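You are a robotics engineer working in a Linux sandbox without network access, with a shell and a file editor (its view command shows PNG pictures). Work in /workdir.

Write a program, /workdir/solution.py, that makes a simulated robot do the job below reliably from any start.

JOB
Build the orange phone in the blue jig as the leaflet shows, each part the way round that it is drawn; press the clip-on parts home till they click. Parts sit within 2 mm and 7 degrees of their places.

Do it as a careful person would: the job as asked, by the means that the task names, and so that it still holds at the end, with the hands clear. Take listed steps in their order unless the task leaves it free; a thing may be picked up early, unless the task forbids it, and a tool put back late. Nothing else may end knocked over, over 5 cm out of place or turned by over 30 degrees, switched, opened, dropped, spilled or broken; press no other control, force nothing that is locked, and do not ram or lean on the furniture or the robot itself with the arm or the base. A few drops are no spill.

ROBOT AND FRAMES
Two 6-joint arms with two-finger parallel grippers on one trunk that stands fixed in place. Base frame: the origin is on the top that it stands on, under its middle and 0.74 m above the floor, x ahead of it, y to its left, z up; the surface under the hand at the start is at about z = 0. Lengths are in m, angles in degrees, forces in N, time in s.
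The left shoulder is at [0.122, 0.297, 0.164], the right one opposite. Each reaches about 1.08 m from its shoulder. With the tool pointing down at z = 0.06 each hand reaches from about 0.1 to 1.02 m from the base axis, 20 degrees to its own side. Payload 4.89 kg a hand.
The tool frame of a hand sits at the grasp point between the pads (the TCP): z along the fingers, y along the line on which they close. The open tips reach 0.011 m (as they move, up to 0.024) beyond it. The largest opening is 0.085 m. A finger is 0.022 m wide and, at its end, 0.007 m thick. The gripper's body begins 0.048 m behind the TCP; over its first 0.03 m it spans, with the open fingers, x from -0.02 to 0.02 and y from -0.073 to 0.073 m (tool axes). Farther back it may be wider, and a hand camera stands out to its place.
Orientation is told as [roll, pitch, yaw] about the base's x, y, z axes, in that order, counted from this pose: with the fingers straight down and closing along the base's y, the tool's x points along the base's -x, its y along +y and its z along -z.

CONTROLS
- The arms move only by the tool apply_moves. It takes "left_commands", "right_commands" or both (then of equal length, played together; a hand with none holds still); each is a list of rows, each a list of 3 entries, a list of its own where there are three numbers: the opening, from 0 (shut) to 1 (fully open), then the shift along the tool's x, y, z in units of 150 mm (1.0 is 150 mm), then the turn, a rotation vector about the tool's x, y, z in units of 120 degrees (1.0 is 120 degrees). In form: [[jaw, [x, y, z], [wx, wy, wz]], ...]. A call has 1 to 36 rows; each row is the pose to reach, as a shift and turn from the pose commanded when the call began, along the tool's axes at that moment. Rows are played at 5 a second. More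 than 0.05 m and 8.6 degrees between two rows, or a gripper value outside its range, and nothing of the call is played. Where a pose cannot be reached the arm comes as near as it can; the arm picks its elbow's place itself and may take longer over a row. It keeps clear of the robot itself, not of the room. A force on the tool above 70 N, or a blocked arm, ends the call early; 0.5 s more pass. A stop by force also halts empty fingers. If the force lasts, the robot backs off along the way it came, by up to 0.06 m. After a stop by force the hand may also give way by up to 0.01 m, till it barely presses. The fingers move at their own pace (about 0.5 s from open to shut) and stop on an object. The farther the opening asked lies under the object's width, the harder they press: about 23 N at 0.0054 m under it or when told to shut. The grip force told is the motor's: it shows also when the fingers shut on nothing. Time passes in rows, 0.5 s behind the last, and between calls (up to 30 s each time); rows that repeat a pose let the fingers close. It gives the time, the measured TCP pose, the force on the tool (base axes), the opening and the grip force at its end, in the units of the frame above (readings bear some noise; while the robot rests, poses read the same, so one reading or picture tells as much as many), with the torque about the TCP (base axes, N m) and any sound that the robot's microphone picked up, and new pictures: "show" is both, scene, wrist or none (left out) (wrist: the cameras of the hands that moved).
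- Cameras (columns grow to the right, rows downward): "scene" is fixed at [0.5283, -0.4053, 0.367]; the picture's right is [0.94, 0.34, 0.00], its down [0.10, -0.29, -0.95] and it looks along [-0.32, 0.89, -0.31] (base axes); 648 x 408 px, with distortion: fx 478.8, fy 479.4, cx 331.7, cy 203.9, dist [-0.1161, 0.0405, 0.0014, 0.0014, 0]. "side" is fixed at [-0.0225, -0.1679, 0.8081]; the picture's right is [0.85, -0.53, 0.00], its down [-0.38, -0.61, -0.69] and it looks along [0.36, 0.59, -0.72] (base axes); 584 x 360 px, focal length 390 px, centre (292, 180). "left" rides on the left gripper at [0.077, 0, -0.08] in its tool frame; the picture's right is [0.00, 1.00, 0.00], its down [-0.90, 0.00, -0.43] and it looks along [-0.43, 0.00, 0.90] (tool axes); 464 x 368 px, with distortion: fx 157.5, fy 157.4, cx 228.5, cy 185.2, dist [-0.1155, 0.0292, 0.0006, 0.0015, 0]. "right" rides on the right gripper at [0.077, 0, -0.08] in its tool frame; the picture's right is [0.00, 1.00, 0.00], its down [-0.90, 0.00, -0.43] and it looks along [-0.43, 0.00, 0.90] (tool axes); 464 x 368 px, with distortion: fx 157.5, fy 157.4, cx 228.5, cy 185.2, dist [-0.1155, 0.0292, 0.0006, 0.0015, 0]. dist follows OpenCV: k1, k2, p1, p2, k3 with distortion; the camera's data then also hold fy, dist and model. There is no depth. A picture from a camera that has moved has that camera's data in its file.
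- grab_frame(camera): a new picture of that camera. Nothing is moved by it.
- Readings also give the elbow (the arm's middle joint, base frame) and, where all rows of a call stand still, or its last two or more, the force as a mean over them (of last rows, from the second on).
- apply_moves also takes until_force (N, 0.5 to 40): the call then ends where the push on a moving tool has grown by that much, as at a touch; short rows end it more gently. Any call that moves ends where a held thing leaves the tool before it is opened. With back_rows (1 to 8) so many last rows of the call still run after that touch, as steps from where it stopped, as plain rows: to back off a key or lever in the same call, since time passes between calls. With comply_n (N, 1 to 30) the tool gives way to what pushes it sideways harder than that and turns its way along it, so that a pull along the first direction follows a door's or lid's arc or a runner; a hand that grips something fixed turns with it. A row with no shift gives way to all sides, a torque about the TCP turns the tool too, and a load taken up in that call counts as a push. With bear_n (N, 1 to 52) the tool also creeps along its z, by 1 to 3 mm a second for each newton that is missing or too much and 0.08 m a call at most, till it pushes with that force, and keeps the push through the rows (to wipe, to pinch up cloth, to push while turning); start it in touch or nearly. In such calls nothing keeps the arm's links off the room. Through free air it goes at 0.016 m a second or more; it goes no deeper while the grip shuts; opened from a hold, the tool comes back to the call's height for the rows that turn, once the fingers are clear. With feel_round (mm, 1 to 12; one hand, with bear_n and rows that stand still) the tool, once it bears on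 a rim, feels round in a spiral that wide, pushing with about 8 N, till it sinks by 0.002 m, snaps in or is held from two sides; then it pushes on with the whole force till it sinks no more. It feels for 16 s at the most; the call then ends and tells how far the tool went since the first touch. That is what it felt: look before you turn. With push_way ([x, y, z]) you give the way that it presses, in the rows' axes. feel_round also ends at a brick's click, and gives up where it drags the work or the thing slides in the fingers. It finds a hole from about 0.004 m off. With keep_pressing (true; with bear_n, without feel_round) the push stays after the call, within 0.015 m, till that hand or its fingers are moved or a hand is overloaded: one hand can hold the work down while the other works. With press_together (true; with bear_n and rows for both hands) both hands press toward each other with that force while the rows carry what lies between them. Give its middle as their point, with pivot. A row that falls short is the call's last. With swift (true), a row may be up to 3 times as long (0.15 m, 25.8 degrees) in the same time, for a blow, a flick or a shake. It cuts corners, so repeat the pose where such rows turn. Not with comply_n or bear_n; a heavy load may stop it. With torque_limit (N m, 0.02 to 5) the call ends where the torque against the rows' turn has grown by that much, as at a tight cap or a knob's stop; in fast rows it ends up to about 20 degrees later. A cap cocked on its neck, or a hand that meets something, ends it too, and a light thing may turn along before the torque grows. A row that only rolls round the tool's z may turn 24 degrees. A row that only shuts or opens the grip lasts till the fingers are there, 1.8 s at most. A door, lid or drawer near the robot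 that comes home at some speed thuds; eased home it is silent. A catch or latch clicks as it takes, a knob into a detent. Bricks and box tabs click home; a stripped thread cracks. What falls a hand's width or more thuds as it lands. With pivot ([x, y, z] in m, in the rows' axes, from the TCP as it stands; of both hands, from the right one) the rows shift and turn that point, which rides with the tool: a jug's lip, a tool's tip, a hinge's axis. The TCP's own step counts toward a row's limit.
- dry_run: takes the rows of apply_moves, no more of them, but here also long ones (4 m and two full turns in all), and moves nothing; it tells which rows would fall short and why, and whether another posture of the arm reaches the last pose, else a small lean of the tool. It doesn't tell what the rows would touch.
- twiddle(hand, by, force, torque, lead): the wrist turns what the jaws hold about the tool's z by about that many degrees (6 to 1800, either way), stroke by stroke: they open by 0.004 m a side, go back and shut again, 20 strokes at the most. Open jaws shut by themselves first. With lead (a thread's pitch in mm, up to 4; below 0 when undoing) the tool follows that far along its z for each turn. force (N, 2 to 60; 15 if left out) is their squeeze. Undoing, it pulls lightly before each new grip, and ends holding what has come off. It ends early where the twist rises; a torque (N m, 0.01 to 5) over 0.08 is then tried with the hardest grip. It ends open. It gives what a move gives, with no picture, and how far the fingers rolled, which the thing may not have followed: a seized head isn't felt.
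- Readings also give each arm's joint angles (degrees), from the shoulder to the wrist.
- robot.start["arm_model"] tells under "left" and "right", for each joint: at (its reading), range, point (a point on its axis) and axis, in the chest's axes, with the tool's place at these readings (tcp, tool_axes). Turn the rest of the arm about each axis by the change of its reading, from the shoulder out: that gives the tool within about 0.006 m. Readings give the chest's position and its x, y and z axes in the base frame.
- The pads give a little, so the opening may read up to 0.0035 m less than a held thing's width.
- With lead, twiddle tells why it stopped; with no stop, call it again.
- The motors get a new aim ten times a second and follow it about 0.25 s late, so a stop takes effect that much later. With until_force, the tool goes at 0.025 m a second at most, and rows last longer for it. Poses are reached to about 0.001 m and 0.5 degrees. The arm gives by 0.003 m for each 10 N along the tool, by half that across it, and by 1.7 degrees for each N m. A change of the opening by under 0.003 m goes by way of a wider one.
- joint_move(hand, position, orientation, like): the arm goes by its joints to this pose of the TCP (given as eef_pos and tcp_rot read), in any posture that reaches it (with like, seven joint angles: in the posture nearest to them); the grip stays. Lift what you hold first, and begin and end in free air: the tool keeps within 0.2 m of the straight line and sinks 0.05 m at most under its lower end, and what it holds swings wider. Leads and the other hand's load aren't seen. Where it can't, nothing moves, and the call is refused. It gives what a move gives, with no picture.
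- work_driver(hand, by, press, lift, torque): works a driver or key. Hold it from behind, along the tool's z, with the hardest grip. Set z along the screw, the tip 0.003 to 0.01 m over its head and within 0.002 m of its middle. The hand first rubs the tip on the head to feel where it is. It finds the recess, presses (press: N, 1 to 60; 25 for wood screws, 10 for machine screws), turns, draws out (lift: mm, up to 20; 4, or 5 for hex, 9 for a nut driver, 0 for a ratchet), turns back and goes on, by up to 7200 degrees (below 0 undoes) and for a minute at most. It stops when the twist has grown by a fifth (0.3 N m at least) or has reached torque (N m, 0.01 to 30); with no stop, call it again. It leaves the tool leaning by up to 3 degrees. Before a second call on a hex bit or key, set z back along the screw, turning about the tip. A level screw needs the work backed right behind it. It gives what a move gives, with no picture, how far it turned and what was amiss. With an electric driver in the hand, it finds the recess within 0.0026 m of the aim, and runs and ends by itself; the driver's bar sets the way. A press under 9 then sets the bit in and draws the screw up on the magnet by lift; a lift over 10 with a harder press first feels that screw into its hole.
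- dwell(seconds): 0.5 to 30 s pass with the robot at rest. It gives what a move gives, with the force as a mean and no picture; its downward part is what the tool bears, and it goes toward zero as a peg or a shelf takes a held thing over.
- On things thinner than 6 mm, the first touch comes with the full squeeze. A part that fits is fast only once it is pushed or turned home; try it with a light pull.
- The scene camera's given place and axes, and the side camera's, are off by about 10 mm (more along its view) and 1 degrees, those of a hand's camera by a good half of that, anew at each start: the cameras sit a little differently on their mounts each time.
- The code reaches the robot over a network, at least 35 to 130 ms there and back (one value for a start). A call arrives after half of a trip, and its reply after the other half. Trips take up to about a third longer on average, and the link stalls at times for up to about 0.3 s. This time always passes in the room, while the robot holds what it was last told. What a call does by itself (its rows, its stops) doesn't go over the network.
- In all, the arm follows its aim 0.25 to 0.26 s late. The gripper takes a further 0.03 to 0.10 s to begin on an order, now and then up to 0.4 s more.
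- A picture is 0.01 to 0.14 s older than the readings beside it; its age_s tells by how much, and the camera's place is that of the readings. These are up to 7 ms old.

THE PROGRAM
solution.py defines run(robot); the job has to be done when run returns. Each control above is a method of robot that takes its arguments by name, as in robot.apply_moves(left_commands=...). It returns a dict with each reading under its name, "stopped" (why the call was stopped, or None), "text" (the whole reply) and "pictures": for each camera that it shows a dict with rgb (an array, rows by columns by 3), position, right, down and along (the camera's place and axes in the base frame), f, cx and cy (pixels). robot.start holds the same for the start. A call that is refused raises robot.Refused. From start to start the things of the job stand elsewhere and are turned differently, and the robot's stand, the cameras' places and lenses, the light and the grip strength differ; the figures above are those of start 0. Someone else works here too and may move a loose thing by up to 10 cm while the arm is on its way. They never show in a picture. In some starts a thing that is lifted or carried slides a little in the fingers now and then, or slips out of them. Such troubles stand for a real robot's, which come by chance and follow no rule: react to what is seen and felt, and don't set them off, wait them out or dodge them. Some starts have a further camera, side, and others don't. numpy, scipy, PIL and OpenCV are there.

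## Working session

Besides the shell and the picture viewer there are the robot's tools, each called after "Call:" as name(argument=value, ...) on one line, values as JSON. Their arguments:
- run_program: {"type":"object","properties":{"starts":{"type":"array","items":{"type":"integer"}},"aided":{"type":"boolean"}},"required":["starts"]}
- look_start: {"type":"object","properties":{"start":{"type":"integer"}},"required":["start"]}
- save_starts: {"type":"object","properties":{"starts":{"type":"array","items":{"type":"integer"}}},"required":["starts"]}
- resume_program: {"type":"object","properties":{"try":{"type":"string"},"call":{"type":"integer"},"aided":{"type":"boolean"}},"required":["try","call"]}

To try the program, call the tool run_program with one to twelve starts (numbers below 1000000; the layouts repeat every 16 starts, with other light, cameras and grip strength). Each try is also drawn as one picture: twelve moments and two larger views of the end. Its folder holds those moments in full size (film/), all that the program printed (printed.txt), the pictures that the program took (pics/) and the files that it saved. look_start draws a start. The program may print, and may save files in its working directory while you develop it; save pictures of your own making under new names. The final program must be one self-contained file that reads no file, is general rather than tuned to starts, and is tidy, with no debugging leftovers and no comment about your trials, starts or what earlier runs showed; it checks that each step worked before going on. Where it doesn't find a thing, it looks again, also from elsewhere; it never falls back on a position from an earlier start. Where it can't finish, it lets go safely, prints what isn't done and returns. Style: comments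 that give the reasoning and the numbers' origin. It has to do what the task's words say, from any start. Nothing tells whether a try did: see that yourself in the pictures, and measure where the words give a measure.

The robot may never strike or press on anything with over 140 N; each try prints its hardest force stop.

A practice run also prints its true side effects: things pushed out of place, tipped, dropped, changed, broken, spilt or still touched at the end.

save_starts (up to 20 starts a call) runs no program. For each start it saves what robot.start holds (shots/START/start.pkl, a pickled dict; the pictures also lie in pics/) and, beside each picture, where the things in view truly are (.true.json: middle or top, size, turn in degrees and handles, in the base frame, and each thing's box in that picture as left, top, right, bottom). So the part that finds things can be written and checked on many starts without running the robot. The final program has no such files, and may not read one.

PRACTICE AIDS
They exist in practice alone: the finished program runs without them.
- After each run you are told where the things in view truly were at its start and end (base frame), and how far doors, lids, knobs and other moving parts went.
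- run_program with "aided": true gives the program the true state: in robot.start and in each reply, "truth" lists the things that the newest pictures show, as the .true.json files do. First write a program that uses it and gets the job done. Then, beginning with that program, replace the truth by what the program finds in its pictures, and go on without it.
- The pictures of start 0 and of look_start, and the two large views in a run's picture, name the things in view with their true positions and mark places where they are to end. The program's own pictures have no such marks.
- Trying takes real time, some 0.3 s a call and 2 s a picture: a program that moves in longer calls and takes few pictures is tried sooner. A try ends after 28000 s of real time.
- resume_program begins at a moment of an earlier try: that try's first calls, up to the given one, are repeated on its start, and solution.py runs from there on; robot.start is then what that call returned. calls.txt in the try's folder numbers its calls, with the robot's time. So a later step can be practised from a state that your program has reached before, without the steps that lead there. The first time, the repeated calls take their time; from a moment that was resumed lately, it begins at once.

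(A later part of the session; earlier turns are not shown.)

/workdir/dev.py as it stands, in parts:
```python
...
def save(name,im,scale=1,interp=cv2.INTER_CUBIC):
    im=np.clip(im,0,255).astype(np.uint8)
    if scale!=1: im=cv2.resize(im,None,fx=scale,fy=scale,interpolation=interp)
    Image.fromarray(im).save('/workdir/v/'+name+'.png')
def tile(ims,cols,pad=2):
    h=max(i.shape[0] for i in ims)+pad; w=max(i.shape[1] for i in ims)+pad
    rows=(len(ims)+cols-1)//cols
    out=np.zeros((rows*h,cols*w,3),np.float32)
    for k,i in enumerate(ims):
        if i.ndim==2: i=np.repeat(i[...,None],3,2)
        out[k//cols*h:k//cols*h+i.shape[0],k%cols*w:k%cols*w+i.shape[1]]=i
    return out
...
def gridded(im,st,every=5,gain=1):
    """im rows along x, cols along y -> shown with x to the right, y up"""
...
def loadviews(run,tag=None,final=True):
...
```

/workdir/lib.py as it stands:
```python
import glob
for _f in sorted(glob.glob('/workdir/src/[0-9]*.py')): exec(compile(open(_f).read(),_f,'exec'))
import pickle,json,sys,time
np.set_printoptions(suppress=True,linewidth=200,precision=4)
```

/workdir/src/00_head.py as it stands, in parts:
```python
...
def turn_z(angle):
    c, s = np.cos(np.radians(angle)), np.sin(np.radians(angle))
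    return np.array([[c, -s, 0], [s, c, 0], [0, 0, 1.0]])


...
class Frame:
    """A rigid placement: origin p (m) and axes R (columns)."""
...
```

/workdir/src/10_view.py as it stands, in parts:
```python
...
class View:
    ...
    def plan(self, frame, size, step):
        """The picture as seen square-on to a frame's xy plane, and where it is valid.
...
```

```bash
cd /workdir; cat src/40_kin.py src/50_rig.py
```

```text
# ----------------------------------------------------------------------------------------------
# The arms' geometry, and paths that keep them clear of the room and of each other
# ----------------------------------------------------------------------------------------------
# Link sizes are those of robot.start["arm_model"]; the right arm mirrors the left one in y.
SHOULDER = np.array([0.06, 0.42, 0.164])
UPPER_ARM, FOREARM, WRIST_LINK, TOOL_LENGTH = 0.425, 0.392, 0.100, 0.242
UPPER_OFFSET, FOREARM_OFFSET, TOOL_OFFSET = 0.138, 0.007, 0.134
SIDE = {"left": 1.0, "right": -1.0}
OTHER = {"left": "right", "right": "left"}
DOWN = np.diag([-1.0, 1.0, -1.0])                 # the tool's axes at roll = pitch = yaw = 0
CAMERA_ON_TOOL = np.array([0.077, 0.0, -0.08])
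MARGIN = 0.008                                    # least gap between the arm's hull and anything else
SHY = 0.016                                       # the robot itself refuses to come nearer to its own body

# Balls (x, y, z, radius; tool axes) that cover gripper, linkage, camera and the box behind it.
GRIPPER_BALLS = np.array([
    [0, 0, -0.135, 0.042], [0, 0, -0.10, 0.042], [0, 0, -0.065, 0.033],
    [0, 0.04, -0.08, 0.027], [0, -0.04, -0.08, 0.027],
    [0.08, 0, -0.092, 0.022], [0.055, 0, -0.105, 0.015], [-0.052, 0, -0.095, 0.025]])


def chain(points, radius, count):
    """Balls along the straight line between two points."""
    a, b = np.array(points, float)
    return [[*(a + t * (b - a)), radius] for t in np.linspace(0, 1, count)]


# The mast between the arms as the fixed cameras show it: foot, plate, leaning pole and head.
MAST_BALLS = np.array(
    chain([(0, 0, 0.02), (0, 0, 0.06)], 0.055, 2) + chain([(-0.10, 0, 0.095), (0.072, 0, 0.095)], 0.028, 8)
    + chain([(0, 0, 0.11), (-0.16, 0, 0.75)], 0.024, 22) + chain([(-0.16, 0, 0.78), (-0.16, 0, 0.9)], 0.025, 4)
    + chain([(-0.13, -0.11, 0.9), (-0.13, 0.11, 0.9)], 0.06, 5))


def tool_frame(p, yaw, lean=(0, 0, 0)):
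    """The tool at p pointing down with this yaw, then leaned by a rotation vector in its own axes."""
    return Frame(p, turn_z(yaw) @ DOWN @ turn_by(lean))


def posture(side, tools, opening=0.085):
    """Inverse kinematics of one arm, elbow up, for a list of tool frames.

    Returns the balls that cover the arm (poses x balls x 4), how many degrees are left to the
    nearest joint limit (below 0: out of reach), and heading and roll of the first and last joint.
    """
    mirror = np.array([1.0, SIDE[side], 1.0])
    p = np.array([t.p for t in tools]) * mirror
    R = np.array([t.R for t in tools]) * mirror[:, None] * mirror
    axis = R[:, :, 2]
    wrist = p - TOOL_LENGTH * axis
    out = wrist[:, :2] - SHOULDER[:2]
    distance = np.linalg.norm(out, axis=1)
    heading = np.arctan2(out[:, 1], out[:, 0]) + np.arcsin(np.minimum(1, TOOL_OFFSET / distance))
    ahead = np.stack([np.cos(heading), np.sin(heading), 0 * heading], 1)
    outward = np.stack([-np.sin(heading), np.cos(heading), 0 * heading], 1)
    link = unit(np.cross(axis, outward))
    hub = wrist - WRIST_LINK * link
    reach, rise = np.sum((hub - SHOULDER) * ahead, 1), hub[:, 2] - SHOULDER[2]
    cosine = (reach ** 2 + rise ** 2 - UPPER_ARM ** 2 - FOREARM ** 2) / (2 * UPPER_ARM * FOREARM)
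    bend = np.arccos(np.clip(cosine, -1, 1))
    lift = np.arctan2(reach, rise) - np.arctan2(FOREARM * np.sin(bend), UPPER_ARM + FOREARM * np.cos(bend))
    roll = np.degrees(np.arctan2(np.sum(axis * np.cross(link, R[:, :, 0]), 1), -np.sum(link * R[:, :, 0], 1)))
    # Bent by under 12 degrees the elbow is too near to stretched; past 159 the wrist nears the upper arm.
    slack = np.min([np.degrees(bend) - 12, 158.5 - np.degrees(bend), 174 - abs(roll),
                    165 - abs(np.degrees(heading)), 1000 * (distance - TOOL_OFFSET - 0.02)], 0)

    elbow = SHOULDER + UPPER_ARM * (np.sin(lift)[:, None] * ahead + np.cos(lift)[:, None] * [0, 0, 1])
    shoulder = SHOULDER + 0 * p
    fore = hub + (TOOL_OFFSET - FOREARM_OFFSET) * outward
    tubes = [(shoulder - [0, 0, 0.13], shoulder + [0, 0, 0.01], 0.068, 3),
             (shoulder - 0.07 * outward, shoulder - 0.158 * outward, 0.062, 3),
             (shoulder - UPPER_OFFSET * outward, elbow - UPPER_OFFSET * outward, 0.054, 11),
             (elbow - 0.158 * outward, elbow, 0.062, 4),
             (elbow - FOREARM_OFFSET * outward, fore, 0.044, 11),
             (fore + 0.02 * outward, hub, 0.044, 5),
             (hub - 0.02 * link, wrist, 0.044, 4),
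             (wrist - 0.02 * axis, wrist + 0.08 * axis, 0.044, 4)]
    balls = [np.c_[a + t * (b - a), np.full(len(p), r)] for a, b, r, n in tubes for t in np.linspace(0, 1, n)]
    # The linkage spans 0.073 m a side when open and about 0.055 m when shut.
    finger, knuckle = opening / 2 + 0.005, 0.033 + 0.2 * opening
    fingers = [[0, s * y, z, r] for s in (1, -1)
               for y, z, r in ((finger, 0.005, 0.013), (finger + 0.006, -0.022, 0.018), (knuckle, -0.052, 0.023))]
    for ball in np.vstack([GRIPPER_BALLS, fingers]):
        balls.append(np.c_[p + R @ ball[:3], np.full(len(p), ball[3])])
    return np.stack(balls, 1) * [*mirror, 1], slack, np.degrees(heading), roll


OWN_TRUNK, OWN_HAND = slice(0, 17), slice(37, None)     # balls of base to upper arm; of wrist and hand


def ball_gap(a, b):
    """Least gap between two sets of balls, for each pose of the first."""
    gaps = np.linalg.norm(a[..., :, None, :3] - b[..., None, :, :3], axis=-1)
    return (gaps - a[..., :, None, 3] - b[..., None, :, 3]).min((-1, -2))


class Room:
    """What stands in the arms' way: convex solids, each a list of planes (outward normal, offset)."""

    def __init__(self):
        self.solids = {}

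    def put(self, name, frame, planes):
        normals = unit(np.array([n for n, _ in planes], float)) @ frame.R.T
        points = frame([point for _, point in planes])
        self.solids[name] = (normals, np.sum(normals * points, 1))

    def gap(self, balls):
        gap = np.minimum(ball_gap(balls[:, 3:], MAST_BALLS), ball_gap(balls[:, OWN_HAND], balls[:, OWN_TRUNK]) - SHY)
        moving = balls[:, 3:]
        for normals, offsets in self.solids.values():
            outside = (moving[..., :3] @ normals.T - offsets).max(-1) - moving[..., 3]
            gap = np.minimum(gap, outside.min(1))
        return gap


def lean_of(tool):
    """The tool's lean, as tool_frame takes it."""
    tilt = np.cross([0, 0, -1], tool.R[:, 2])
    return np.degrees(np.arcsin(np.linalg.norm(tilt))) * tool.R.T @ tilt / (np.linalg.norm(tilt) + 1e-12)


def blend(side, start, goal, swing):
    """Tool frames from start to goal, at most 0.01 m and 2 degrees apart.

    The tool goes straight, or with swing in an arc round the shoulder. It turns the way that keeps
    the last joint within its range.
    """
    _, _, heading, roll = posture(side, [start, goal])
    leans = [lean_of(start), lean_of(goal)]
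    yaw = SIDE[side] * (heading + roll)
    yaw += wrap(np.array([yaw_of(t.R @ turn_by(-lean) @ DOWN) for t, lean in zip((start, goal), leans)]) - yaw)
    centre = SHOULDER[:2] * [1, SIDE[side]]
    ends = [complex(*(t.p[:2] - centre)) for t in (start, goal)]
    sweep = np.angle(ends[1] / ends[0])
    length = np.linalg.norm(goal.p - start.p) + swing * 0.5 * abs(sweep) * max(map(abs, ends))
    turn = abs(yaw[1] - yaw[0]) + np.linalg.norm(leans[1] - leans[0])
    frames = []
    for t in np.linspace(0, 1, 2 + int(max(length / 0.01, turn / 2))):
        p = start.p + t * (goal.p - start.p)
        if swing:
            z = ends[0] * np.exp(1j * sweep * t) * (1 + t * (abs(ends[1] / ends[0]) - 1))
            p[:2] = centre + [z.real, z.imag]
        frames.append(tool_frame(p, yaw[0] + t * (yaw[1] - yaw[0]), leans[0] + t * (leans[1] - leans[0])))
    return frames


def polar_tool(side, heading, reach, z, roll=0.0):
    """The upright tool for a heading of the first joint, a reach along it and a roll of the last."""
    c, s = np.cos(np.radians(heading)), np.sin(np.radians(heading))
    x, y = SHOULDER[0] + reach * c + TOOL_OFFSET * s, SHOULDER[1] + reach * s - TOOL_OFFSET * c
    return tool_frame([x, SIDE[side] * y, z], SIDE[side] * (heading + roll))


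def clearance(room, side, tools, opening, other=None):
    """For each tool frame the arm's least gap to the room and the other arm; -1 where out of reach."""
    balls, slack, _, _ = posture(side, tools, opening)
    gap = room.gap(balls)
    if other is not None:
        gap = np.minimum(gap, ball_gap(balls[:, 3:], other) - SHY)
    return np.where(slack < 0, -1.0, gap)


def find_path(room, side, start, goal, opening, other):
    """A clear path as a list of tool frames, or None. It may be as tight as its own ends are."""
    ends = clearance(room, side, [start, goal], opening, other)
    if ends[1] < MARGIN / 2:
        return None

    def leg(a, b):
        for swing in (False, True):
            frames = blend(side, a, b, swing)
            checked = frames[::-2]
            # Away from its ends the path keeps 0.02 m, since the arm lags and cuts corners.
            needed = np.min([np.full(len(checked), 0.02)] + [
                gap - 0.002 + 0.1 * np.linalg.norm([f.p - end.p for f in checked], axis=1)
                for gap, end in zip(np.maximum(ends, -0.05), (start, goal))], 0)
            if np.all(clearance(room, side, checked, opening, other) >= needed):
                return frames
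        return None

    direct = leg(start, goal)
    if direct:
        return direct
    _, _, heading, roll = posture(side, [start, goal])
    low, lean = min(start.p[2], goal.p[2]), Frame(R=turn_by((lean_of(start) + lean_of(goal)) / 2))
    stops = [polar_tool(side, h, r, z, q) @ lean
             for h in np.linspace(heading.min() - 15, heading.max() + 15, 7) for r in (0.25, 0.35, 0.45, 0.55, 0.65)
             for z in (low, low + 0.1, 0.35, 0.5) for q in {roll[0], roll[1], roll.mean()}]
    stops += [end.shifted([dx, 0, dz]) for end in (start, goal) for dx in (0, -0.08) for dz in (0.05, 0.15, 0.3)]
    stops = [s for s, gap in zip(stops, clearance(room, side, stops, opening, other)) if gap > 0.02]
    stops.sort(key=lambda s: np.linalg.norm(s.p - start.p) + np.linalg.norm(s.p - goal.p))
    outward, inward = [], []
    for stop in stops[:80]:
        first, last = leg(start, stop), leg(stop, goal)
        if first and last:
            return first + last[1:]
        outward += [first] * bool(first)
        inward += [last] * bool(last)
    for first in outward[::max(1, len(outward) // 8)]:
        for last in inward[::max(1, len(inward) // 8)]:
            middle = leg(first[-1], last[0])
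            if middle:
                return first + middle[1:] + last[1:]
    return None


# ----------------------------------------------------------------------------------------------
# Moving the hands
# ----------------------------------------------------------------------------------------------
FULL_OPENING = 0.085
UP = np.array([0, 0, 1.0])
TRAVEL_HEIGHT = 0.08    # of the TCP: the tips and what hangs from them then clear the jig and the trays
GIVE = 0.0003           # the arm gives by this many m for each N along the tool


class Hand:
    """One arm with its gripper and camera. Lengths are in m and in the base frame."""

    def __init__(self, rig, side):
        self.rig, self.side = rig, side
        self.mount = Mount()
        self.jaw = min(rig.reply[side + "_gripper_width"], FULL_OPENING)      # the opening asked for
        self.bias = np.zeros(3)
        self.aim = self.tool                                                  # the pose commanded
        self.sounds = []
        # The two arms' readings differ by about 1 mm, so each keeps its own measure of bench and phone.
        self.bench, self.phone = 0.0, None

    def reading(self, name):
        return self.rig.reply[f"{self.side}_{name}"]

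    @property
    def other(self):
        return self.rig.hands[OTHER[self.side]]

    @property
    def opening(self):
        return self.reading("gripper_width")

    @property
    def tool(self):
        turn = Rotation.from_euler("xyz", self.reading("tcp_rot"), degrees=True).as_matrix()
        return Frame(self.reading("eef_pos") + self.bias, turn @ DOWN)

    @property
    def force(self):
        return np.array(self.rig.reply.get(self.side + "_mean force", self.reading("force")))

    @property
    def balls(self):
        return posture(self.side, [self.tool], self.opening)[0][0]

    def take_in(self, picture):
        """The view of a picture taken at rest. Parts are measured by the camera's stated place, so the
        TCP reading, which is up to some mm off that, is shifted to agree with it."""
        view = View(picture, self.mount, self.side, self.opening)
        miss = view.tool.p - self.tool.p
        miss *= 1.0 if np.linalg.norm(miss) > 0.6 * MM else 0.5
        self.bias, self.aim = self.bias + miss, self.aim.shifted(miss)
        return view

    def look(self):
        self.hold(show="wrist")
        return self.take_in(self.rig.reply["pictures"][self.side])

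    def play(self, steps, **options):
        """One call of apply_moves; steps are frames relative to the pose commanded at its start."""
        rows = [[self.jaw / FULL_OPENING, np.round(s.p / 0.15, 7).tolist(), np.round(turn_of(s.R) / 120, 7).tolist()]
                for s in steps]
        self.rig.reply = self.rig.robot.apply_moves(**{self.side + "_commands": rows}, **options)
        self.sounds += [line for line in self.rig.reply["text"].lower().splitlines() if "sound" in line or "click" in line]
        return self.rig.reply["stopped"]

    def hold(self, rows=1, **options):
        return self.play([Frame()] * rows, **options)

    def rows(self, tools, **options):
        """Moves through these tool frames. The arm stops up to 1 mm from what is commanded, anew at each
        move, so the commanded pose is kept track of and only drawn slowly toward the readings."""
        back = self.aim.inverse()
        stopped = self.play([back @ tool for tool in tools], **options)
        miss = offset(self.tool, tools[-1])
        lost = stopped or np.linalg.norm(miss[:3]) > 1.8 * MM or np.linalg.norm(miss[3:]) > 0.015
        self.aim = self.tool if lost else nudged(tools[-1], 0.3 * miss)
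        return stopped

    def settle(self, goal, within, turn=0.35):
        """Asks for a pose again and again until the arm happens to stop near enough to it.

        within: mm along the pads, across them and in height; turn: degrees.
        """
        axes = np.array([np.cross(goal.R[:, 1], UP), goal.R[:, 1], UP])
        for attempt in range(60):
            miss, slack = offset(self.tool, goal), 1 + attempt / 25
            square = np.degrees(np.abs(miss[3:]).max()) <= turn * slack
            if square and np.all(np.abs(axes @ miss[:3]) <= np.multiply(within, MM * slack)):
                return
            if self.force[2] > 6 or self.rows([Frame(goal.p, self.aim.R if square else goal.R)]):
                break
        raise Trouble(f"the {self.side} hand does not come to rest at {goal.p.round(3)}")

    def bear(self, force, rows):
        """Creeps straight down until it pushes with this force. Rows that stand still keep it on its line."""
        stopped = self.hold(rows, bear_n=force, push_way=(-self.aim.R[2]).tolist())
        self.aim = self.tool.shifted([0, 0, -self.force[2] * GIVE])
        return stopped

    def rise(self, height, way=UP):
        start = self.aim
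        return self.rows([start.shifted(part * height * way) for part in (0.15, 0.5, 1)])

    def follow(self, path, speed=0.2):
        """Runs along a path from blend or find_path, easing in and out."""
        tools, last = [], path[0]
        for index, tool in enumerate(path[1:], 1):
            # Path frames are 0.01 m and 2 degrees apart; rows may be 0.05 m and 8.6 degrees.
            limit = min(speed / 5, 0.015 * (1 + len(tools)), 0.01 + 0.005 * (len(path) - index))
            if (index == len(path) - 1 or np.linalg.norm(path[index + 1].p - last.p) > limit
                    or np.linalg.norm(turn_of(last.R.T @ path[index + 1].R)) > 7.2):
                tools.append(tool)
                last = tool
        while tools:
            chunk, tools = tools[:22], tools[22:]
            stopped = self.rows(chunk)
            if stopped:
                raise Trouble(f"the {self.side} arm was stopped on its way: {stopped}")
            miss = self.tool.inverse() @ chunk[-1]
            if np.linalg.norm(miss.p) > 0.008 or np.linalg.norm(turn_of(miss.R)) > 1.3:
                raise Trouble(f"the {self.side} arm fell short of {chunk[-1].p.round(3)}")

    def room_for(self, tools, opening=None):
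        """For each tool frame the gap to the room and to the other arm's base, which cannot make way."""
        opening = max(self.opening, self.jaw) if opening is None else opening
        return clearance(self.rig.room, self.side, tools, opening, self.other.balls[:3])

    def path_to(self, goal):
        return find_path(self.rig.room, self.side, self.tool, goal, max(self.opening, self.jaw), self.other.balls)

    def go(self, goal, then=(), speed=0.2):
        """Goes to a tool frame by a clear path. The other arm makes way for it, and for the frames to come."""
        opening = max(self.opening, self.jaw)
        wanted = [goal, *then]
        balls = posture(self.side, wanted, opening)[0]
        path = ball_gap(balls[:, 3:], self.other.balls).min() > SHY + MARGIN and self.path_to(goal)
        if not path:
            free_run = find_path(self.rig.room, self.side, self.tool, goal, opening, None)
            if not free_run:
                raise Trouble(f"no clear way for the {self.side} arm to {goal.p.round(3)}")
            self.other.make_way(posture(self.side, wanted + free_run[::-4], opening)[0])
            path = self.path_to(goal)
            if not path:
                raise Trouble(f"the {self.other.side} arm cannot make way for the other")
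        self.follow(path, speed)

    def travel(self, goal, then=()):
        """Goes from one low place to another, by way of the travel height unless they are near each other."""
        start = self.tool
        if np.linalg.norm(goal.p - start.p) > 0.09 or np.linalg.norm(turn_of(start.R.T @ goal.R)) > 15:
            for end in (start, goal):
                if end.p[2] < TRAVEL_HEIGHT - 0.008:
                    self.go(end.shifted((TRAVEL_HEIGHT - end.p[2]) * UP), [goal, *then])
        self.go(goal, then)

    def vantages(self, point, distance, way=UP, yaw=None):
        """Tool frames from which the camera sees a point from about this way and distance: (cost, frame),
        cheapest first. The tool turns little, or to the yaw given."""
        start = (self.tool.yaw + 180) if yaw is None else yaw
        ways = [way, UP] + [turn_z(a) @ [np.sin(b), 0, np.cos(b)] for a in range(0, 360, 45) for b in (0.35, 0.65)]
        camera, options = (STATED_CAMERA @ self.mount.error).p, []
        for turn in range(-180, 180, 30):
            for lean in (0, 20, -20):
                axes = tool_frame([0, 0, 0], start + turn, (0, lean, 0)).R
                for other in ways:
                    x, y, z = -other @ axes
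                    tool = Frame(point + distance * other - axes @ camera, axes)
                    # The point must lie between the fingertips and the picture's edge.
                    if -0.5 < x / z < 0.25 and abs(y / z) < 0.7:
                        tool.p[2] = max(tool.p[2], TRAVEL_HEIGHT - 0.014)
                        cost = 6 * np.linalg.norm(other - way) + abs(lean) / 20 + abs(turn) / (90 if yaw is None else 30)
                        options.append((cost, tool))
        options.sort(key=lambda option: option[0])
        for first in range(0, len(options), 12):
            batch = options[first:first + 12]
            yield from (option for option, gap in zip(batch, self.room_for([tool for _, tool in batch])) if gap > MARGIN)

    def make_way(self, balls):
        """Parks this arm where it leaves most room for the other, whose balls over its coming poses are given."""
        roll = np.clip(posture(self.side, [self.tool])[3][0], -90, 90)
        parks = [polar_tool(self.side, heading, reach, z, roll) for heading in range(-105, 106, 15)
                 for reach in (0.22, 0.32, 0.45) for z in (0.3, 0.45, 0.62)]
        parks = [p for p, gap in zip(parks, clearance(self.rig.room, self.side, parks, self.opening)) if gap > 0.025]
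        gaps = np.array([ball_gap(balls[:, 3:], own).min() for own in posture(self.side, parks, self.opening)[0]])
        travel = np.linalg.norm([p.p - self.tool.p for p in parks], axis=1)
        for index in np.argsort(0.02 * travel - np.minimum(gaps, 0.12))[:12]:
            path = self.path_to(parks[index])
            if path:
                return self.follow(path)

    def set_jaw(self, opening):
        self.jaw = float(np.clip(opening, 0, FULL_OPENING))
        self.hold()


class Rig:
    """The robot, its latest reply and what is known of the room."""

    def __init__(self, robot):
        self.robot, self.reply, self.room = robot, robot.start, Room()
        self.hands = {side: Hand(self, side) for side in SIDE}



    def look_at(self, point, distance, way=UP, yaw=None, hands=None):
        """A view of a point, by the hand that gets the best one with the least ado; None if none can."""
        offers = []
        for hand in hands or self.hands.values():
            for cost, tool in islice(hand.vantages(np.asarray(point), distance, way, yaw), 3):
                offers.append((cost + 2 * np.linalg.norm(tool.p - hand.tool.p), hand, tool))
        for _, hand, tool in sorted(offers, key=lambda offer: offer[0]):
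            try:
                hand.travel(tool)
                return hand.look()
            except Trouble as trouble:
                print(f"  looking from elsewhere: {trouble}")
        return None
```

```bash
cd /workdir; cat src/60_grips.py src/70_find.py src/80_work.py; cat dev.py
```

```text
# ----------------------------------------------------------------------------------------------
# Where the fingers can go
# ----------------------------------------------------------------------------------------------
FINGER_HALF_WIDTH, FINGER_THICKNESS = 0.011, 0.007
LEANS = (0, 12, -12, 22, -22, 32, -32)      # leaning about the closing line keeps the wrist off bases and walls
LEAST_DEPTH = 0.0027                        # with under 2 mm of a side between them, the tips ride over its top


def nip_frame(point, closing, lean, opening):
    """The tool that closes along this direction (degrees), with the fingertips' lowest edge at the point.

    Upright, that is the middle of their ends; leaned, it is their lower corner.
    """
    return tool_frame(point, closing - 90, (0, lean, 0)) @ Frame([FINGER_HALF_WIDTH * np.sign(lean), 0, -fingertip(opening)])


def finger_points(opening, play):
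    """Points (tool axes) on the ends and narrow faces of the fingers, which may open by play a side."""
    edge = FINGER_HALF_WIDTH + 0.5 * MM
    outline = [(x, 0) for x in np.linspace(-edge, edge, 33)] + [(s * edge, z * MM) for s in BOTH for z in range(1, 12)]
    return np.array([[x, s * y, fingertip(opening) - z] for x, z in outline for s in BOTH
                     for y in opening / 2 + np.linspace(0, FINGER_THICKNESS + play, 12)])


class Relief:
    """Heights of the jig and of what is built in it, in the frame's axes."""

    STEP, SIZE = 0.25 * MM, np.array([900, 560])

    def __init__(self, parts):
        self.heights = np.full(self.SIZE, -JIG_PAD * MM, np.float32)
        placed = [(JIG, Frame([0, 0, -JIG_PAD * MM]))] + [(part.shape, part.place) for part in parts]
        for top in sorted((pose(top) for shape, pose in placed for top, _, _ in shape.solids), key=lambda ring: ring[0, 2]):
            cv2.fillConvexPoly(self.heights, self.cells(top)[:, ::-1], float(top[0, 2]))

    def cells(self, points):
        return np.clip(points[:, :2] / self.STEP + self.SIZE / 2, 0, self.SIZE - 1).round().astype(np.int32)

    def headroom(self, points):
        return np.min(points[:, 2] - self.heights[tuple(self.cells(points).T)])


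class Grip:
    """A way to hold a part: the tool in the part's axes, and how far above its seat (m) the part still
    is when the fingers meet walls or neighbours."""

    def __init__(self, part, relief, closing, lean, along, depth):
        self.width, self.closing, self.lean, self.depth = part.sides[closing // 90 % 2], closing, lean, depth
        # Along the tool's x: the finger's middle, or its low corner 2.5 mm past the part's middle.
        point = turn_z(closing + 90) @ [along - 2.5 * MM * np.sign(lean), 0, part.sides[2] - depth]
        self.tool = nip_frame(point, closing, lean, self.width)
        self.under = depth - part.sides[2]
        self.short = max(0.0, -relief.headroom((part.place @ self.tool)(finger_points(self.width, 1.5 * MM))))
        self.cost = (self.short + 0.04 * abs(along) - 0.2 * min(depth, 5 * MM)) / MM + 0.04 * abs(lean) + 0.4 * bool(lean)


def grips(part, relief):
    """For each direction and lean the grip that lets the part down best."""
    found = []
    for closing in (0, 90, 180, 270):
        # The strip's two plugs lie at opposite ends of the pads, so it can only be held square.
        square = part.shape is LINK_STRIP
        if part.sides[closing // 90 % 2] < FULL_OPENING - 0.008:
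            depths = [LEAST_DEPTH, 3.2 * MM] + [5 * MM] * (part.sides[2] > 8 * MM).item()
            for lean in LEANS[:1] if square else LEANS:
                shifts = (0,) if square else (0, 1.5, -1.5) if lean else range(-8, 9)
                found.append(min((Grip(part, relief, closing, lean, along * MM, depth) for along in shifts for depth in depths),
                                 key=lambda grip: grip.cost))
    return found


def press_tools(part, spot, relief):
    """Tool frames (phone's axes) that put the shut fingertips on a spot of the seated part, clear of
    its neighbours, with a cost each."""
    points, found = finger_points(0.0, 0.5 * MM), []
    for closing in (0, 90, 180, 270):
        for lean in LEANS:
            options = []
            for x in (0,) if lean else (0, 4, -4, 8, -8):
                for y in (0, 2, -2, 4, -4):
                    tool = part.place @ nip_frame(spot + turn_z(closing + 90) @ [x * MM, y * MM, 0], closing, lean, 0.0)
                    short = max(0.0, 0.8 * MM - relief.headroom(tool(points)))
                    options.append((3 * short / MM + 0.05 * np.hypot(x, 2 * y) + 0.02 * abs(lean) + 0.3 * bool(lean), tool))
            found.append(min(options, key=lambda option: option[0]))
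    return found


# ----------------------------------------------------------------------------------------------
# Finding the jig and the parts
# ----------------------------------------------------------------------------------------------
CLOSE = 0.135                           # the nearest view that keeps the fingertips 0.04 m over the bench
PEDESTAL = 0.007
LEVELS = np.array([0, 6, 13]) * MM      # what parts lie on: the bench, a tray, a pedestal in a tray


def crossing(views, points):
    """Where the rays from the views' eyes through these points come nearest to each other."""
    across = [np.eye(3) - np.outer(ray, ray) for ray in unit(np.array(points) - [view.camera.p for view in views])]
    return np.linalg.solve(sum(across), sum(a @ point for a, point in zip(across, points)))


class Finder:
    """Knows the bench from the hand cameras' pictures."""

    def __init__(self, rig):
        self.rig = rig
        self.overview = [hand.take_in(rig.reply["pictures"][side]) for side, hand in rig.hands.items()]
        self.side_wall, self.back_wall, self.leaflet = survey_room(rig.room, self.overview, 0.015)
        self.jig = None

    def survey(self, spacing=0.19, shift=0.0):
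        """Looks the bench over, from the side wall to 1.1 m from it; beyond that lies another job."""
        self.overview = self.overview[:2]
        columns = self.side_wall - np.arange(0.13 + shift, 1.1, spacing)
        rows = np.arange(0.15 + shift / 2, self.back_wall - 0.05, spacing)
        points = [np.array([x, y, 0]) for i, y in enumerate(columns) for x in rows[::(-1) ** i]]
        for point in points:
            x, y, _ = self.leaflet.inverse()(point)
            if x < 0 or abs(y) > 0.21:
                view = self.rig.look_at(point, 1.25 * spacing)
                self.overview += [view] if view else []

    def leads(self, shape, symmetry):
        """Places where the overview shows something like the shape, the likeliest first: (point, yaw)."""
        hits = sorted((hit for view in self.overview for hit in search(view, shape, symmetry)), key=lambda hit: -hit[0])
        leads = []
        for score, point, yaw in hits:
            if score > 0.15 and self.side_wall - point[1] < 1.15 and all(np.linalg.norm(point - p) > 0.025 for p, _ in leads):
                leads.append((point, yaw))
        return leads

    def find_jig(self):
        """Measures the bench's height by a touch on the jig's pad, then both cameras' mounts and the jig."""
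        for point, yaw in self.leads(JIG, 360)[:3]:
            view = self.rig.look_at(point, 0.2)
            hits = search(view, JIG, 360) if view else []
            if hits and hits[0][0] > 0.4:
                self.jig = Frame([*hits[0][1][:2], 0], turn_z(hits[0][2]))
                break
        else:
            raise Trouble("the jig is not to be seen")
        for hand in self.rig.hands.values():
            self.touch_pad(hand)
            self.jig = self.calibrate(hand)
            hand.phone = self.jig.shifted(JIG_PAD * MM * UP)

    def touch_pad(self, hand):
        hand.jaw = 0.0
        tools = [self.jig @ nip_frame([x, 0, JIG_PAD * MM + 0.008], closing, 0, 0.0) for x in (0, 0.04, -0.04) for closing in (0, 90, 180, 270)]
        tools = [tool for tool, gap in zip(tools, hand.room_for(tools)) if gap > MARGIN]
        if tools:
            tool = min(tools, key=lambda tool: abs(wrap(tool.yaw - hand.tool.yaw)))
            hand.travel(tool.shifted(0.02 * UP))
            hand.look()
            hand.go(tool)
            hand.bear(2, 20)
            hand.bear(3, 4)
            hand.bench = hand.tool.p[2] - fingertip(0) - JIG_PAD * MM
            print(f"  {hand.side} touch {hand.bench / MM:.2f} {hand.force}")
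            hand.rise(0.02)

    def calibrate(self, hand):
        """Turning the hand between the views tells the camera's offset from the jig's."""
        views = []
        for index, roll in enumerate((-150, -90, -30, 30, 90, 150)):
            yaw = SIDE[hand.side] * (posture(hand.side, [tool_frame(self.jig.p, 0)])[2][0] + roll)
            point = self.jig([(-0.04, 0.04, 0)[index % 3], 0, 0.01])
            view = self.rig.look_at(point, (0.15, 0.19)[index % 2], yaw=yaw, hands=[hand])
            views += [view] if view else []
        pose, explained = calibrate(views, JIG, Frame([*self.jig.p[:2], hand.bench], self.jig.R))
        hand.mount.known = True
        print(f"  {hand.side} mount", (hand.mount.error.p / MM).round(2), turn_of(hand.mount.error.R).round(2),
              (pose.p / MM).round(2), round(pose.yaw, 2), np.round(explained, 2))
        return pose

    def inspect(self, hand, part, point):
        """The part's pose, if close views show it at or near this point."""
        shape, distance = part.shape, CLOSE + 0.4 * part.shape.reach
        for _ in range(2):
            first = self.rig.look_at(point, distance, hands=[hand])
            if not first:
                return None
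            hits = [hit for hit in search(first, shape, part.symmetry, point) if hit[0] > 0.45] or search(first, shape, part.symmetry)
            if not hits or hits[0][0] < 0.3:
                return None
            (score, found, yaw), there = hits[0], np.linalg.norm(hits[0][1] - point) < 0.03
            point = found
            if there:
                break
        # A second view from 30 degrees to the side gives the height.
        ray = unit(first.camera.p - point)
        aside = first.tool.R[:, 1] * (-1 if ray @ first.tool.R[:, 1] > 0 else 1)
        second = self.rig.look_at(point, distance, unit(ray + 0.58 * aside), hands=[hand])
        again = search(second, shape, part.symmetry, point) if second else []
        if not again:
            return None
        views = [first, second]
        top = crossing(views, [point, again[0][1]])
        turns = "XYZ" if shape.reach > 0.02 else "Z" if part.symmetry else ""
        pose, compared = fit(views, shape, Frame(top - shape.level * UP, turn_z(yaw)), "xyz" + turns)
        levels = hand.bench + LEVELS - [0, 0, shape.sag]
        level = levels[np.abs(levels - pose.p[2]).argmin()]
        print(f"  seen {score:.2f} {again[0][0]:.2f}", (pose.p / MM).round(1), f"{pose.yaw:.1f} tilt {pose.tilt:.1f}", [round(float(c.explained), 2) for c in compared])
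        if abs(level - pose.p[2]) < 2.5 * MM and pose.tilt < 1.5:
            pose, compared = fit(views, shape, Frame(pose.p, turn_z(pose.yaw)), "xyz" + turns[-1:], (0.0,))
        return pose


# ----------------------------------------------------------------------------------------------
# Building the phone
# ----------------------------------------------------------------------------------------------
def turned(pose, part):
    """The poses that look the same as this one, each with the cost of preferring it."""
    return [(pose @ Frame(R=turn_z(turn)), 0.5 * bool(turn)) for turn in range(0, 360, part.symmetry or 30)]


class Builder:
    def __init__(self, rig, finder):
        self.rig, self.finder, self.built = rig, finder, []

    def plans(self, part, pose, options, hands):
        """Ways to bring the part from this pose to its place, best first: (hand, pose, grip)."""
        found = []
        for hand in hands:
            seat = hand.phone @ part.place
            # Of the turns that look alike, the one nearest to the seat's keeps the part as it was laid out.
            start = min((alike for alike, _ in turned(pose, part)), key=lambda alike: abs(wrap(alike.yaw - seat.yaw)))
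            for grip in options:
                opening = grip.width + 0.006
                there = hand.room_for([seat @ grip.tool, (seat @ grip.tool).shifted(0.04 * UP)], opening).min()
                alikes = turned(start, part)
                tools = [alike @ grip.tool for alike, _ in alikes]
                gaps = np.minimum(hand.room_for(tools, opening), hand.room_for([t.shifted(0.04 * UP) for t in tools], opening))
                for (alike, cost), tool, gap in zip(alikes, tools, np.minimum(gaps, there)):
                    if gap > MARGIN / 2 and tool.tilt < 36 and grip.under < pose.p[2] - hand.bench - 0.6 * MM:
                        cost += grip.cost + 40 * max(0, 0.02 - gap) + 0.3 * np.linalg.norm(tool.p - hand.tool.p)
                        found.append((cost + abs(wrap(tool.yaw - hand.tool.yaw)) / 900, hand, alike, grip))
        return [plan[1:] for plan in sorted(found, key=lambda plan: plan[0])]

    def pick(self, hand, part, pose, grip):
        """Takes the part and lifts it; returns its pose in the tool's axes."""
        tool, out = pose @ grip.tool, pose.R[:, 2]
        hand.jaw = grip.width + 0.006
        hand.travel(tool.shifted(0.018 * out), [tool])
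        # An arm's height reading may be 1.5 mm off in places, which is more than a grip can spare. So the
        # open fingers first feel for the tray or bench beside a part that lies level.
        stand = (PEDESTAL - part.shape.sag) * (pose.p[2] - hand.bench > 0.01)
        floor = stand - grip.under if pose.tilt < 0.1 else -0.0025
        hand.rows([tool.shifted(height * out) for height in (0.010, 0.003, -floor, -floor - 0.0025)], until_force=8)
        miss = (hand.tool.p - tool.p) @ out + floor
        print(f"  floor {miss / MM:.2f} {hand.force}")
        if hand.force[2] > 1.5:
            if miss > 0.0025 or pose.tilt > 0.1:
                hand.rise(0.03, out)
                raise Trouble("the fingers met something beside the part")
            pose, tool = pose.shifted(miss * UP), tool.shifted(miss * UP)
        hand.rows([tool])
        hand.settle(tool, (0.8, 0.6, 0.25))
        # Closing centres the part between the pads and turns it square to them.
        held, wanted = hand.tool.inverse() @ pose, grip.tool.inverse()
        held = Frame([held.p[0], wanted.p[1], held.p[2]], wanted.R)
        hand.set_jaw(max(grip.width - 0.003, 0.0062))
        print(f"  grip c{grip.closing} l{grip.lean} short {grip.short / MM:.1f} {hand.side}: w {(hand.opening - grip.width) / MM:.1f} f {hand.reading('gripper_force')} {hand.force}")
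        hand.rise(0.025, out)
        return held

    def in_hand(self, hand, part, grip, held):
        view = hand.look()
        free = "yx"[grip.closing // 90 % 2] if part.shape.reach < 0.02 else "xyzXYZ"
        pose, (compared,) = fit([view], part.shape, view.tool @ held, free, (0.6 * MM, 0.0))
        change = (view.tool @ held).inverse() @ pose
        print(f"  in hand {change.p / MM} {turn_of(change.R).round(1)} expl {compared.explained:.2f} w {(hand.opening - grip.width) / MM:.1f}")
        return view.tool.inverse() @ pose

    def place(self, hand, part, grip, held):
        seat = hand.phone @ part.place
        tool, hover = seat @ held.inverse(), part.shape.height + MM
        hand.travel(tool.shifted((hover + 0.012) * UP), [tool])
        self.in_hand(hand, part, grip, held)
        hand.go(tool.shifted((hover + MM) * UP))
        hand.settle(tool.shifted(hover * UP), (0.3, 0.3, 0.8))
        print(f"  over {(seat.inverse() @ hand.tool @ held).p / MM}")
        for force, rows in ((2, int(1500 * hover) + 5), (3, 4)):
            hand.bear(force, rows)
            print(f"  down {(seat.inverse() @ hand.tool @ held).p / MM} {hand.force} {hand.sounds}")
        hand.set_jaw(grip.width + 0.003)
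        hand.rise(hover + 0.012)

    def check(self, hand, part):
        seat = hand.phone @ part.place
        view = self.rig.look_at(seat([0, 0, part.shape.level]), CLOSE + 0.3 * part.shape.reach, hands=[hand])
        pose, (compared,) = fit([view], part.shape, seat, "xyZ" if part.symmetry else "xy")
        change = seat.inverse() @ pose
        print(f"  placed {change.p / MM} {change.yaw:.1f} expl {compared.explained:.2f} {hand.sounds}")
        return pose

    def press(self, hand, part, relief, forces):
        for spot in part.presses:
            options = [(cost, hand.phone @ tool) for cost, tool in press_tools(part, spot, relief)]
            gaps = hand.room_for([tool for _, tool in options], 0.0)
            _, tool = min(((cost + abs(wrap(tool.yaw - hand.tool.yaw)) / 300, tool) for (cost, tool), gap in zip(options, gaps) if gap > MARGIN), key=lambda option: option[0])
            hand.jaw = 0.0
            hand.travel(tool.shifted(0.018 * UP), [tool])
            hand.go(tool.shifted(0.006 * UP))
            hand.settle(tool.shifted(0.005 * UP), (0.7, 0.7, 1))
            line = ""
            for force in forces:
                hand.sounds = []
                hand.bear(force, 13 if force == forces[0] and not line else 4)
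                line += f" {hand.force[2]:.0f}N:{(hand.tool.p - tool.p)[2] / MM:.2f}{hand.sounds or ''}"
            print("  press" + line)
            hand.rise(0.02)
from lib import *
from PIL import Image
def save(name,im,scale=1,interp=cv2.INTER_CUBIC):
    im=np.clip(im,0,255).astype(np.uint8)
    if scale!=1: im=cv2.resize(im,None,fx=scale,fy=scale,interpolation=interp)
    Image.fromarray(im).save('/workdir/v/'+name+'.png')
def tile(ims,cols,pad=2):
    h=max(i.shape[0] for i in ims)+pad; w=max(i.shape[1] for i in ims)+pad
    rows=(len(ims)+cols-1)//cols
    out=np.zeros((rows*h,cols*w,3),np.float32)
    for k,i in enumerate(ims):
        if i.ndim==2: i=np.repeat(i[...,None],3,2)
        out[k//cols*h:k//cols*h+i.shape[0],k%cols*w:k%cols*w+i.shape[1]]=i
    return out
def label(im,text,at=(2,12),col=(255,255,0),s=0.4):
    im=np.ascontiguousarray(np.clip(im,0,255).astype(np.uint8)); cv2.putText(im,text,at,0,s,col,1,cv2.LINE_AA); return im
def startof(s): return pickle.load(open(f'/workdir/shots/{s}/start.pkl','rb'))
def views_of(path,mounts=None,tags=None):
    mounts=mounts or {s:Mount() for s in SIDE}
    out=[]
    for tag,side,r in pickle.load(open(path,'rb')):
        if tags is None or tag in tags:
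            v=View(r['pictures'][side],mounts[side],side,r[side+'_gripper_width']); v.tag=tag; v.reply=r; out.append(v)
    return out
def mount9():
    m=Mount(); m.error=Frame(np.array([3.42,-8.44,2.32])*MM,turn_by([-0.17,-0.04,-0.36])); m.known=True
    return {'right':m,'left':Mount()}
def ortho(V,F,size,st,n=6,steep=0.0,power=2):
    g=[]
    for v in V:
        d=unit(v.camera.p-F.p)@F.R[:,2]
        g.append(v.grain(F.p) if d>steep else 1)
    idx=np.argsort(g)[:n]
    acc=np.zeros((*size,3));W=np.zeros(size)
    for i in idx:
        if g[i]>=1: continue
        im,ok=V[i].plan(F,size,st); w=ok/(g[i]*1e3)**power
        acc+=im*w[...,None];W+=w
    return acc/(W[...,None]+1e-9)
def crop(v,p,r=0.015,out=200):
    c=v.project(np.array(p)); d=np.linalg.norm(np.array(p)-v.camera.p)
    half=max(np.abs(v.project(np.array(p)+r*v.camera.R[:,:2].T)-c).max(),6)
    s=out/2/half
    M=np.array([[s,0,out/2-s*c[0]],[0,s,out/2-s*c[1]]])
    return cv2.warpAffine(v.image,M,(out,out),flags=cv2.INTER_CUBIC)
P9={'jack':(0.273,-0.345,.018),'earpiece':(0.335,-0.345,.018),'finger':(0.397,-0.344,.017),'selfie':(0.459,-0.344,.018),
       'copper':(0.459,-0.282,.017),'motor':(0.397,-0.282,.018),'camcover':(0.335,-0.283,.018),'speaker':(0.273,-0.283,.018),
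       'maincam':(0.272,-0.221,.018),'square':(0.334,-0.221,.017),'pedestal':(0.397,-0.221,.013),'wide':(0.458,-0.22,.018),
       'card':(0.147,-0.117,.004),'port':(0.282,0.143,.016)}
def gridded(im,st,every=5,gain=1):
    """im rows along x, cols along y -> shown with x to the right, y up"""
    im=np.clip(im.transpose(1,0,2)[::-1]*gain,0,255).astype(np.uint8).copy(); H,W=im.shape[:2]
    px=lambda x:(W-1)/2+x*MM/st; py=lambda y:(H-1)/2-y*MM/st
    for x in range(-120,121,every):
        for y in range(-120,121,every):
            c=(int(round(px(x))),int(round(py(y))))
            if 0<=c[0]<W and 0<=c[1]<H: cv2.circle(im,c,1,(0,255,255) if x%10==0 and y%10==0 else (255,255,255),-1 )
        if x%10==0: im=label(im,str(x),(int(px(x))-8,H-3),s=0.35); im=label(im,str(x),(1,int(py(x))+4),s=0.35)
    return im
def sweep(V,F,size,st,zs,n=8):
    g=[v.grain(F.p) if unit(v.camera.p-F.p)[2]>0.6 else 1 for v in V]; idx=[i for i in np.argsort(g)[:n] if g[i]<1.0e-3]
    out=[]
    for z in zs:
        ims=[];oks=[]
        for i in idx:
            im,ok=V[i].plan(Frame([*F.p[:2],z],F.R),size,st); im=np.log(im+10); im=cv2.GaussianBlur(im,(0,0),0.3e-3/st)-cv2.GaussianBlur(im,(0,0),1e-3/st); ims.append(im*ok[...,None])
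        out.append((np.sum(ims,0)**2).sum()/(np.array(ims)**2).sum()/len(idx))
    return zs[np.argmax(out)],max(out),len(idx)
def loadviews(run,tag=None,final=True):
    out=[]; fh=open(f'/workdir/runs/{run}/views.pkl','rb'); E=[]
    while True:
        try: E.append(pickle.load(fh))
        except EOFError: break
    mounts={}
    for e in E:
        m=mounts.setdefault(e['side'],Mount()); m.error=Frame(*e['mount']); m.known=True
    for e in E:
        if tag is None or e['tag']==tag or e['tag'] in (tag if isinstance(tag,(list,tuple)) else ()):
            pic=dict(e['pic']); pic['rgb']=cv2.imdecode(pic['rgb'],1)
            v=View(pic,mounts[e['side']],e['side'],e['opening']); v.tag=e['tag']; v.by=e['by']; v.time=e['time']; out.append(v)
    return out
def ck(run): return pickle.load(open(f'/workdir/runs/{run}/ck.pkl','rb'))
def rundir(n): return glob.glob(f'/workdir/runs/{n:03d}_*')[0].split('/')[-1]
BY={p.name:p for p in PARTS}
```

```bash
cd /workdir; sed -n 95,175p runs/020_start9/printed.txt | sed 's/right joints allow a turn about the tool.s z of: \[[^]]*\]//' | awk 'NF>2' | cut -c1-200; head -5 runs/020_start9/calls.txt | cut -c1-300; grep -E "^ *(53[2-7]|56[3-9]|570|60[5-9]|610|66[0-3]|70[4-7]|81[3-6])\b" runs/020_start9/calls.txt | cut -c1-260
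```

```text
  in hand [-0.763  0.     0.   ] [-0. -0. -0.] expl 0.57 w 0.6
  over [-0.077  0.208  6.799]
  down [-0.377  0.208  1.099] [-0.06 -0.07  1.06] []
  down [-0.377  0.308  0.999] [-0.78 -0.54  3.04] []
  placed [-0.101  0.537  0.   ] 1.0 expl 0.90 []
   >> 535  / heard: snap
  press 1N:0.80 5N:0.70 11N:0.50 19N:0.20 28N:0.00 7N:0.80
  placed [-0.04   0.584  0.   ] -0.1 expl 0.82 []
== wide camera: call 543 t 748 cpu 5
  seen 0.63 0.55 [ 271.9 -221.4   12.5] -1.0 tilt 0.0 [0.78, 0.74]
   >> 551  / stopped in row 4 (right hand): the force on the tool changed by as much as was asked; the commanded pose now lies on the row's line, as far along as the tool got
  floor -0.10 [0.4 0.1 0.7]
  grip c0 l0 short 1.0 right: w 0.2 f 10.0 [-0.11 -0.1   0.09]
  in hand [-0.    -0.188 -0.   ] [-0.  0.  0.] expl 0.82 w 0.2
  in hand [ 0.    -0.092  0.   ] [ 0.  0. -0.] expl 0.11 w 0.2
  over [0.244 0.082 7.404]
   >> 566  / heard: snap
  down [0.044 0.238 1.308] [ 0.05 -0.09  1.13] []
   >> 567  / heard: pop
  down [0.04  0.238 1.408] [-0.28 -0.16  2.84] []
   >> 568  / heard: snap
  placed [0.259 0.081 0.   ] 0.1 expl 0.03 []
  press 1N:0.81 5N:0.61 10N:0.51 19N:0.41 29N:0.21 7N:0.81
1 4.7 s apply_moves
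2 5.5 s apply_moves
3 9.0 s apply_moves
4 12.2 s apply_moves
5 13.0 s apply_moves
532 732.3 s apply_moves
533 733.1 s apply_moves
534 733.9 s apply_moves
535 737.1 s apply_moves
536 738.5 s apply_moves
537 739.9 s apply_moves
563 773.9 s apply_moves
564 774.7 s apply_moves
565 775.5 s apply_moves
566 779.1 s apply_moves
567 780.6 s apply_moves
568 781.9 s apply_moves
569 783.1 s apply_moves
570 784.5 s apply_moves
605 829.8 s apply_moves
606 830.6 s apply_moves
607 833.6 s apply_moves
608 835.0 s apply_moves
609 836.3 s apply_moves
610 837.5 s apply_moves
660 900.8 s apply_moves
661 901.6 s apply_moves
662 904.8 s apply_moves
663 906.2 s apply_moves
704 962.5 s apply_moves
705 963.3 s apply_moves
706 966.5 s apply_moves
707 967.9 s apply_moves
813 1105.1 s apply_moves
814 1106.5 s apply_moves
815 1107.9 s apply_moves
816 1109.3 s apply_moves
```

```bash
cd /workdir; cat > v/t1.py <<'E'
import sys; sys.path.insert(0,'/workdir')
from dev import *
V=loadviews('020_start9','battery')
print([(v.by[:4],v.side) for v in V])
save('bat',tile([v.image for v in V],3))
E
python3 v/t1.py; cat lib.py
```

```text
[(['look', 'look_at', 'inspect', 'run'], 'right'), (['look', 'look_at', 'inspect', 'run'], 'right'), (['look', 'in_hand', 'run', '<module>'], 'right'), (['look', 'in_hand', 'place', 'run'], 'right'), (['look', 'look_at', 'check', 'run'], 'right'), (['look', 'look_at', 'check', 'run'], 'right')]
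import glob
for _f in sorted(glob.glob('/workdir/src/[0-9]*.py')): exec(compile(open(_f).read(),_f,'exec'))
import pickle,json,sys,time
np.set_printoptions(suppress=True,linewidth=200,precision=4)
```

View /workdir/v/bat.png

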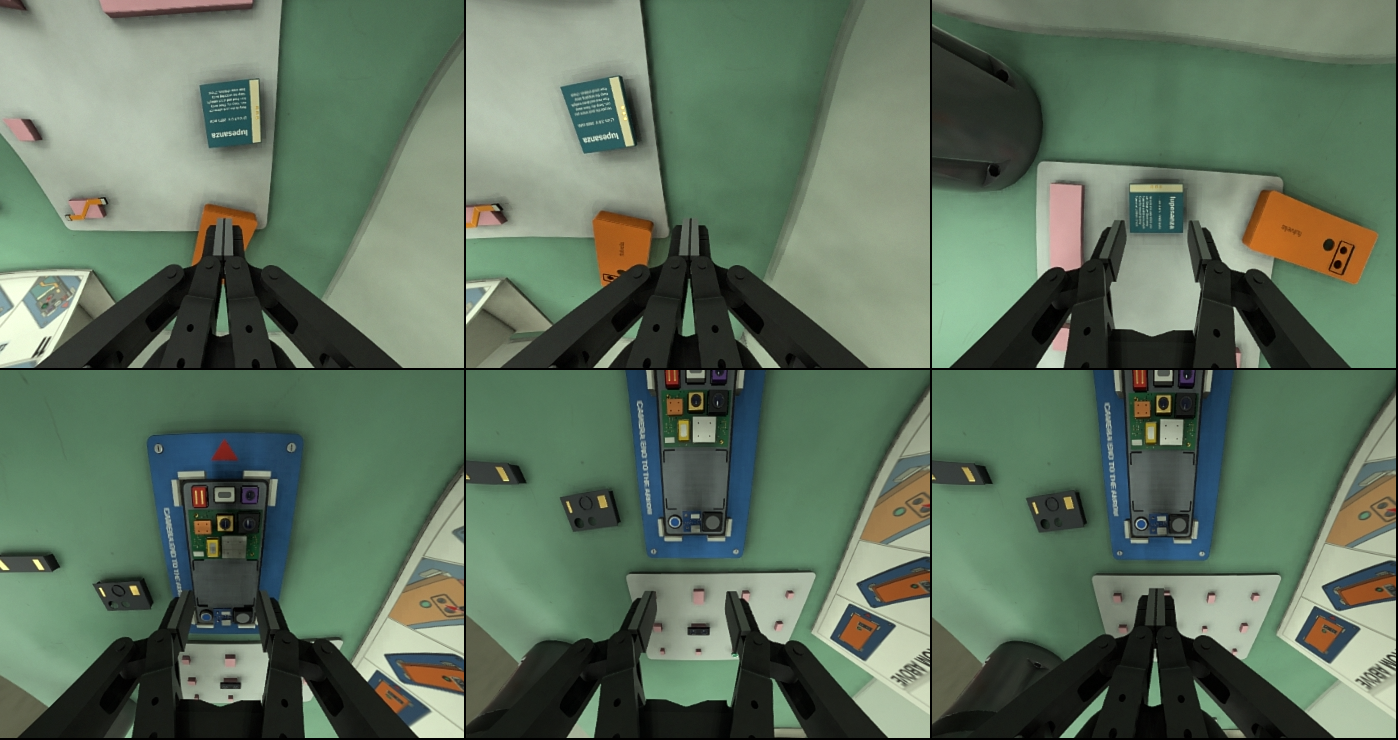

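```bash
cd /workdir; cat > v/t1.py <<'E'
import sys; sys.path.insert(0,'/workdir')
from dev import *
V=loadviews('020_start9','battery')
F=Frame([0.2735,0.353,0.0178],turn_z(-84))
ims=[gridded(v.plan(F,(440,440),0.15e-3)[0],0.15e-3) for v in V[:3]]
save('bat',tile(ims,3))
E
python3 v/t1.py
```

```text
(no output)
```

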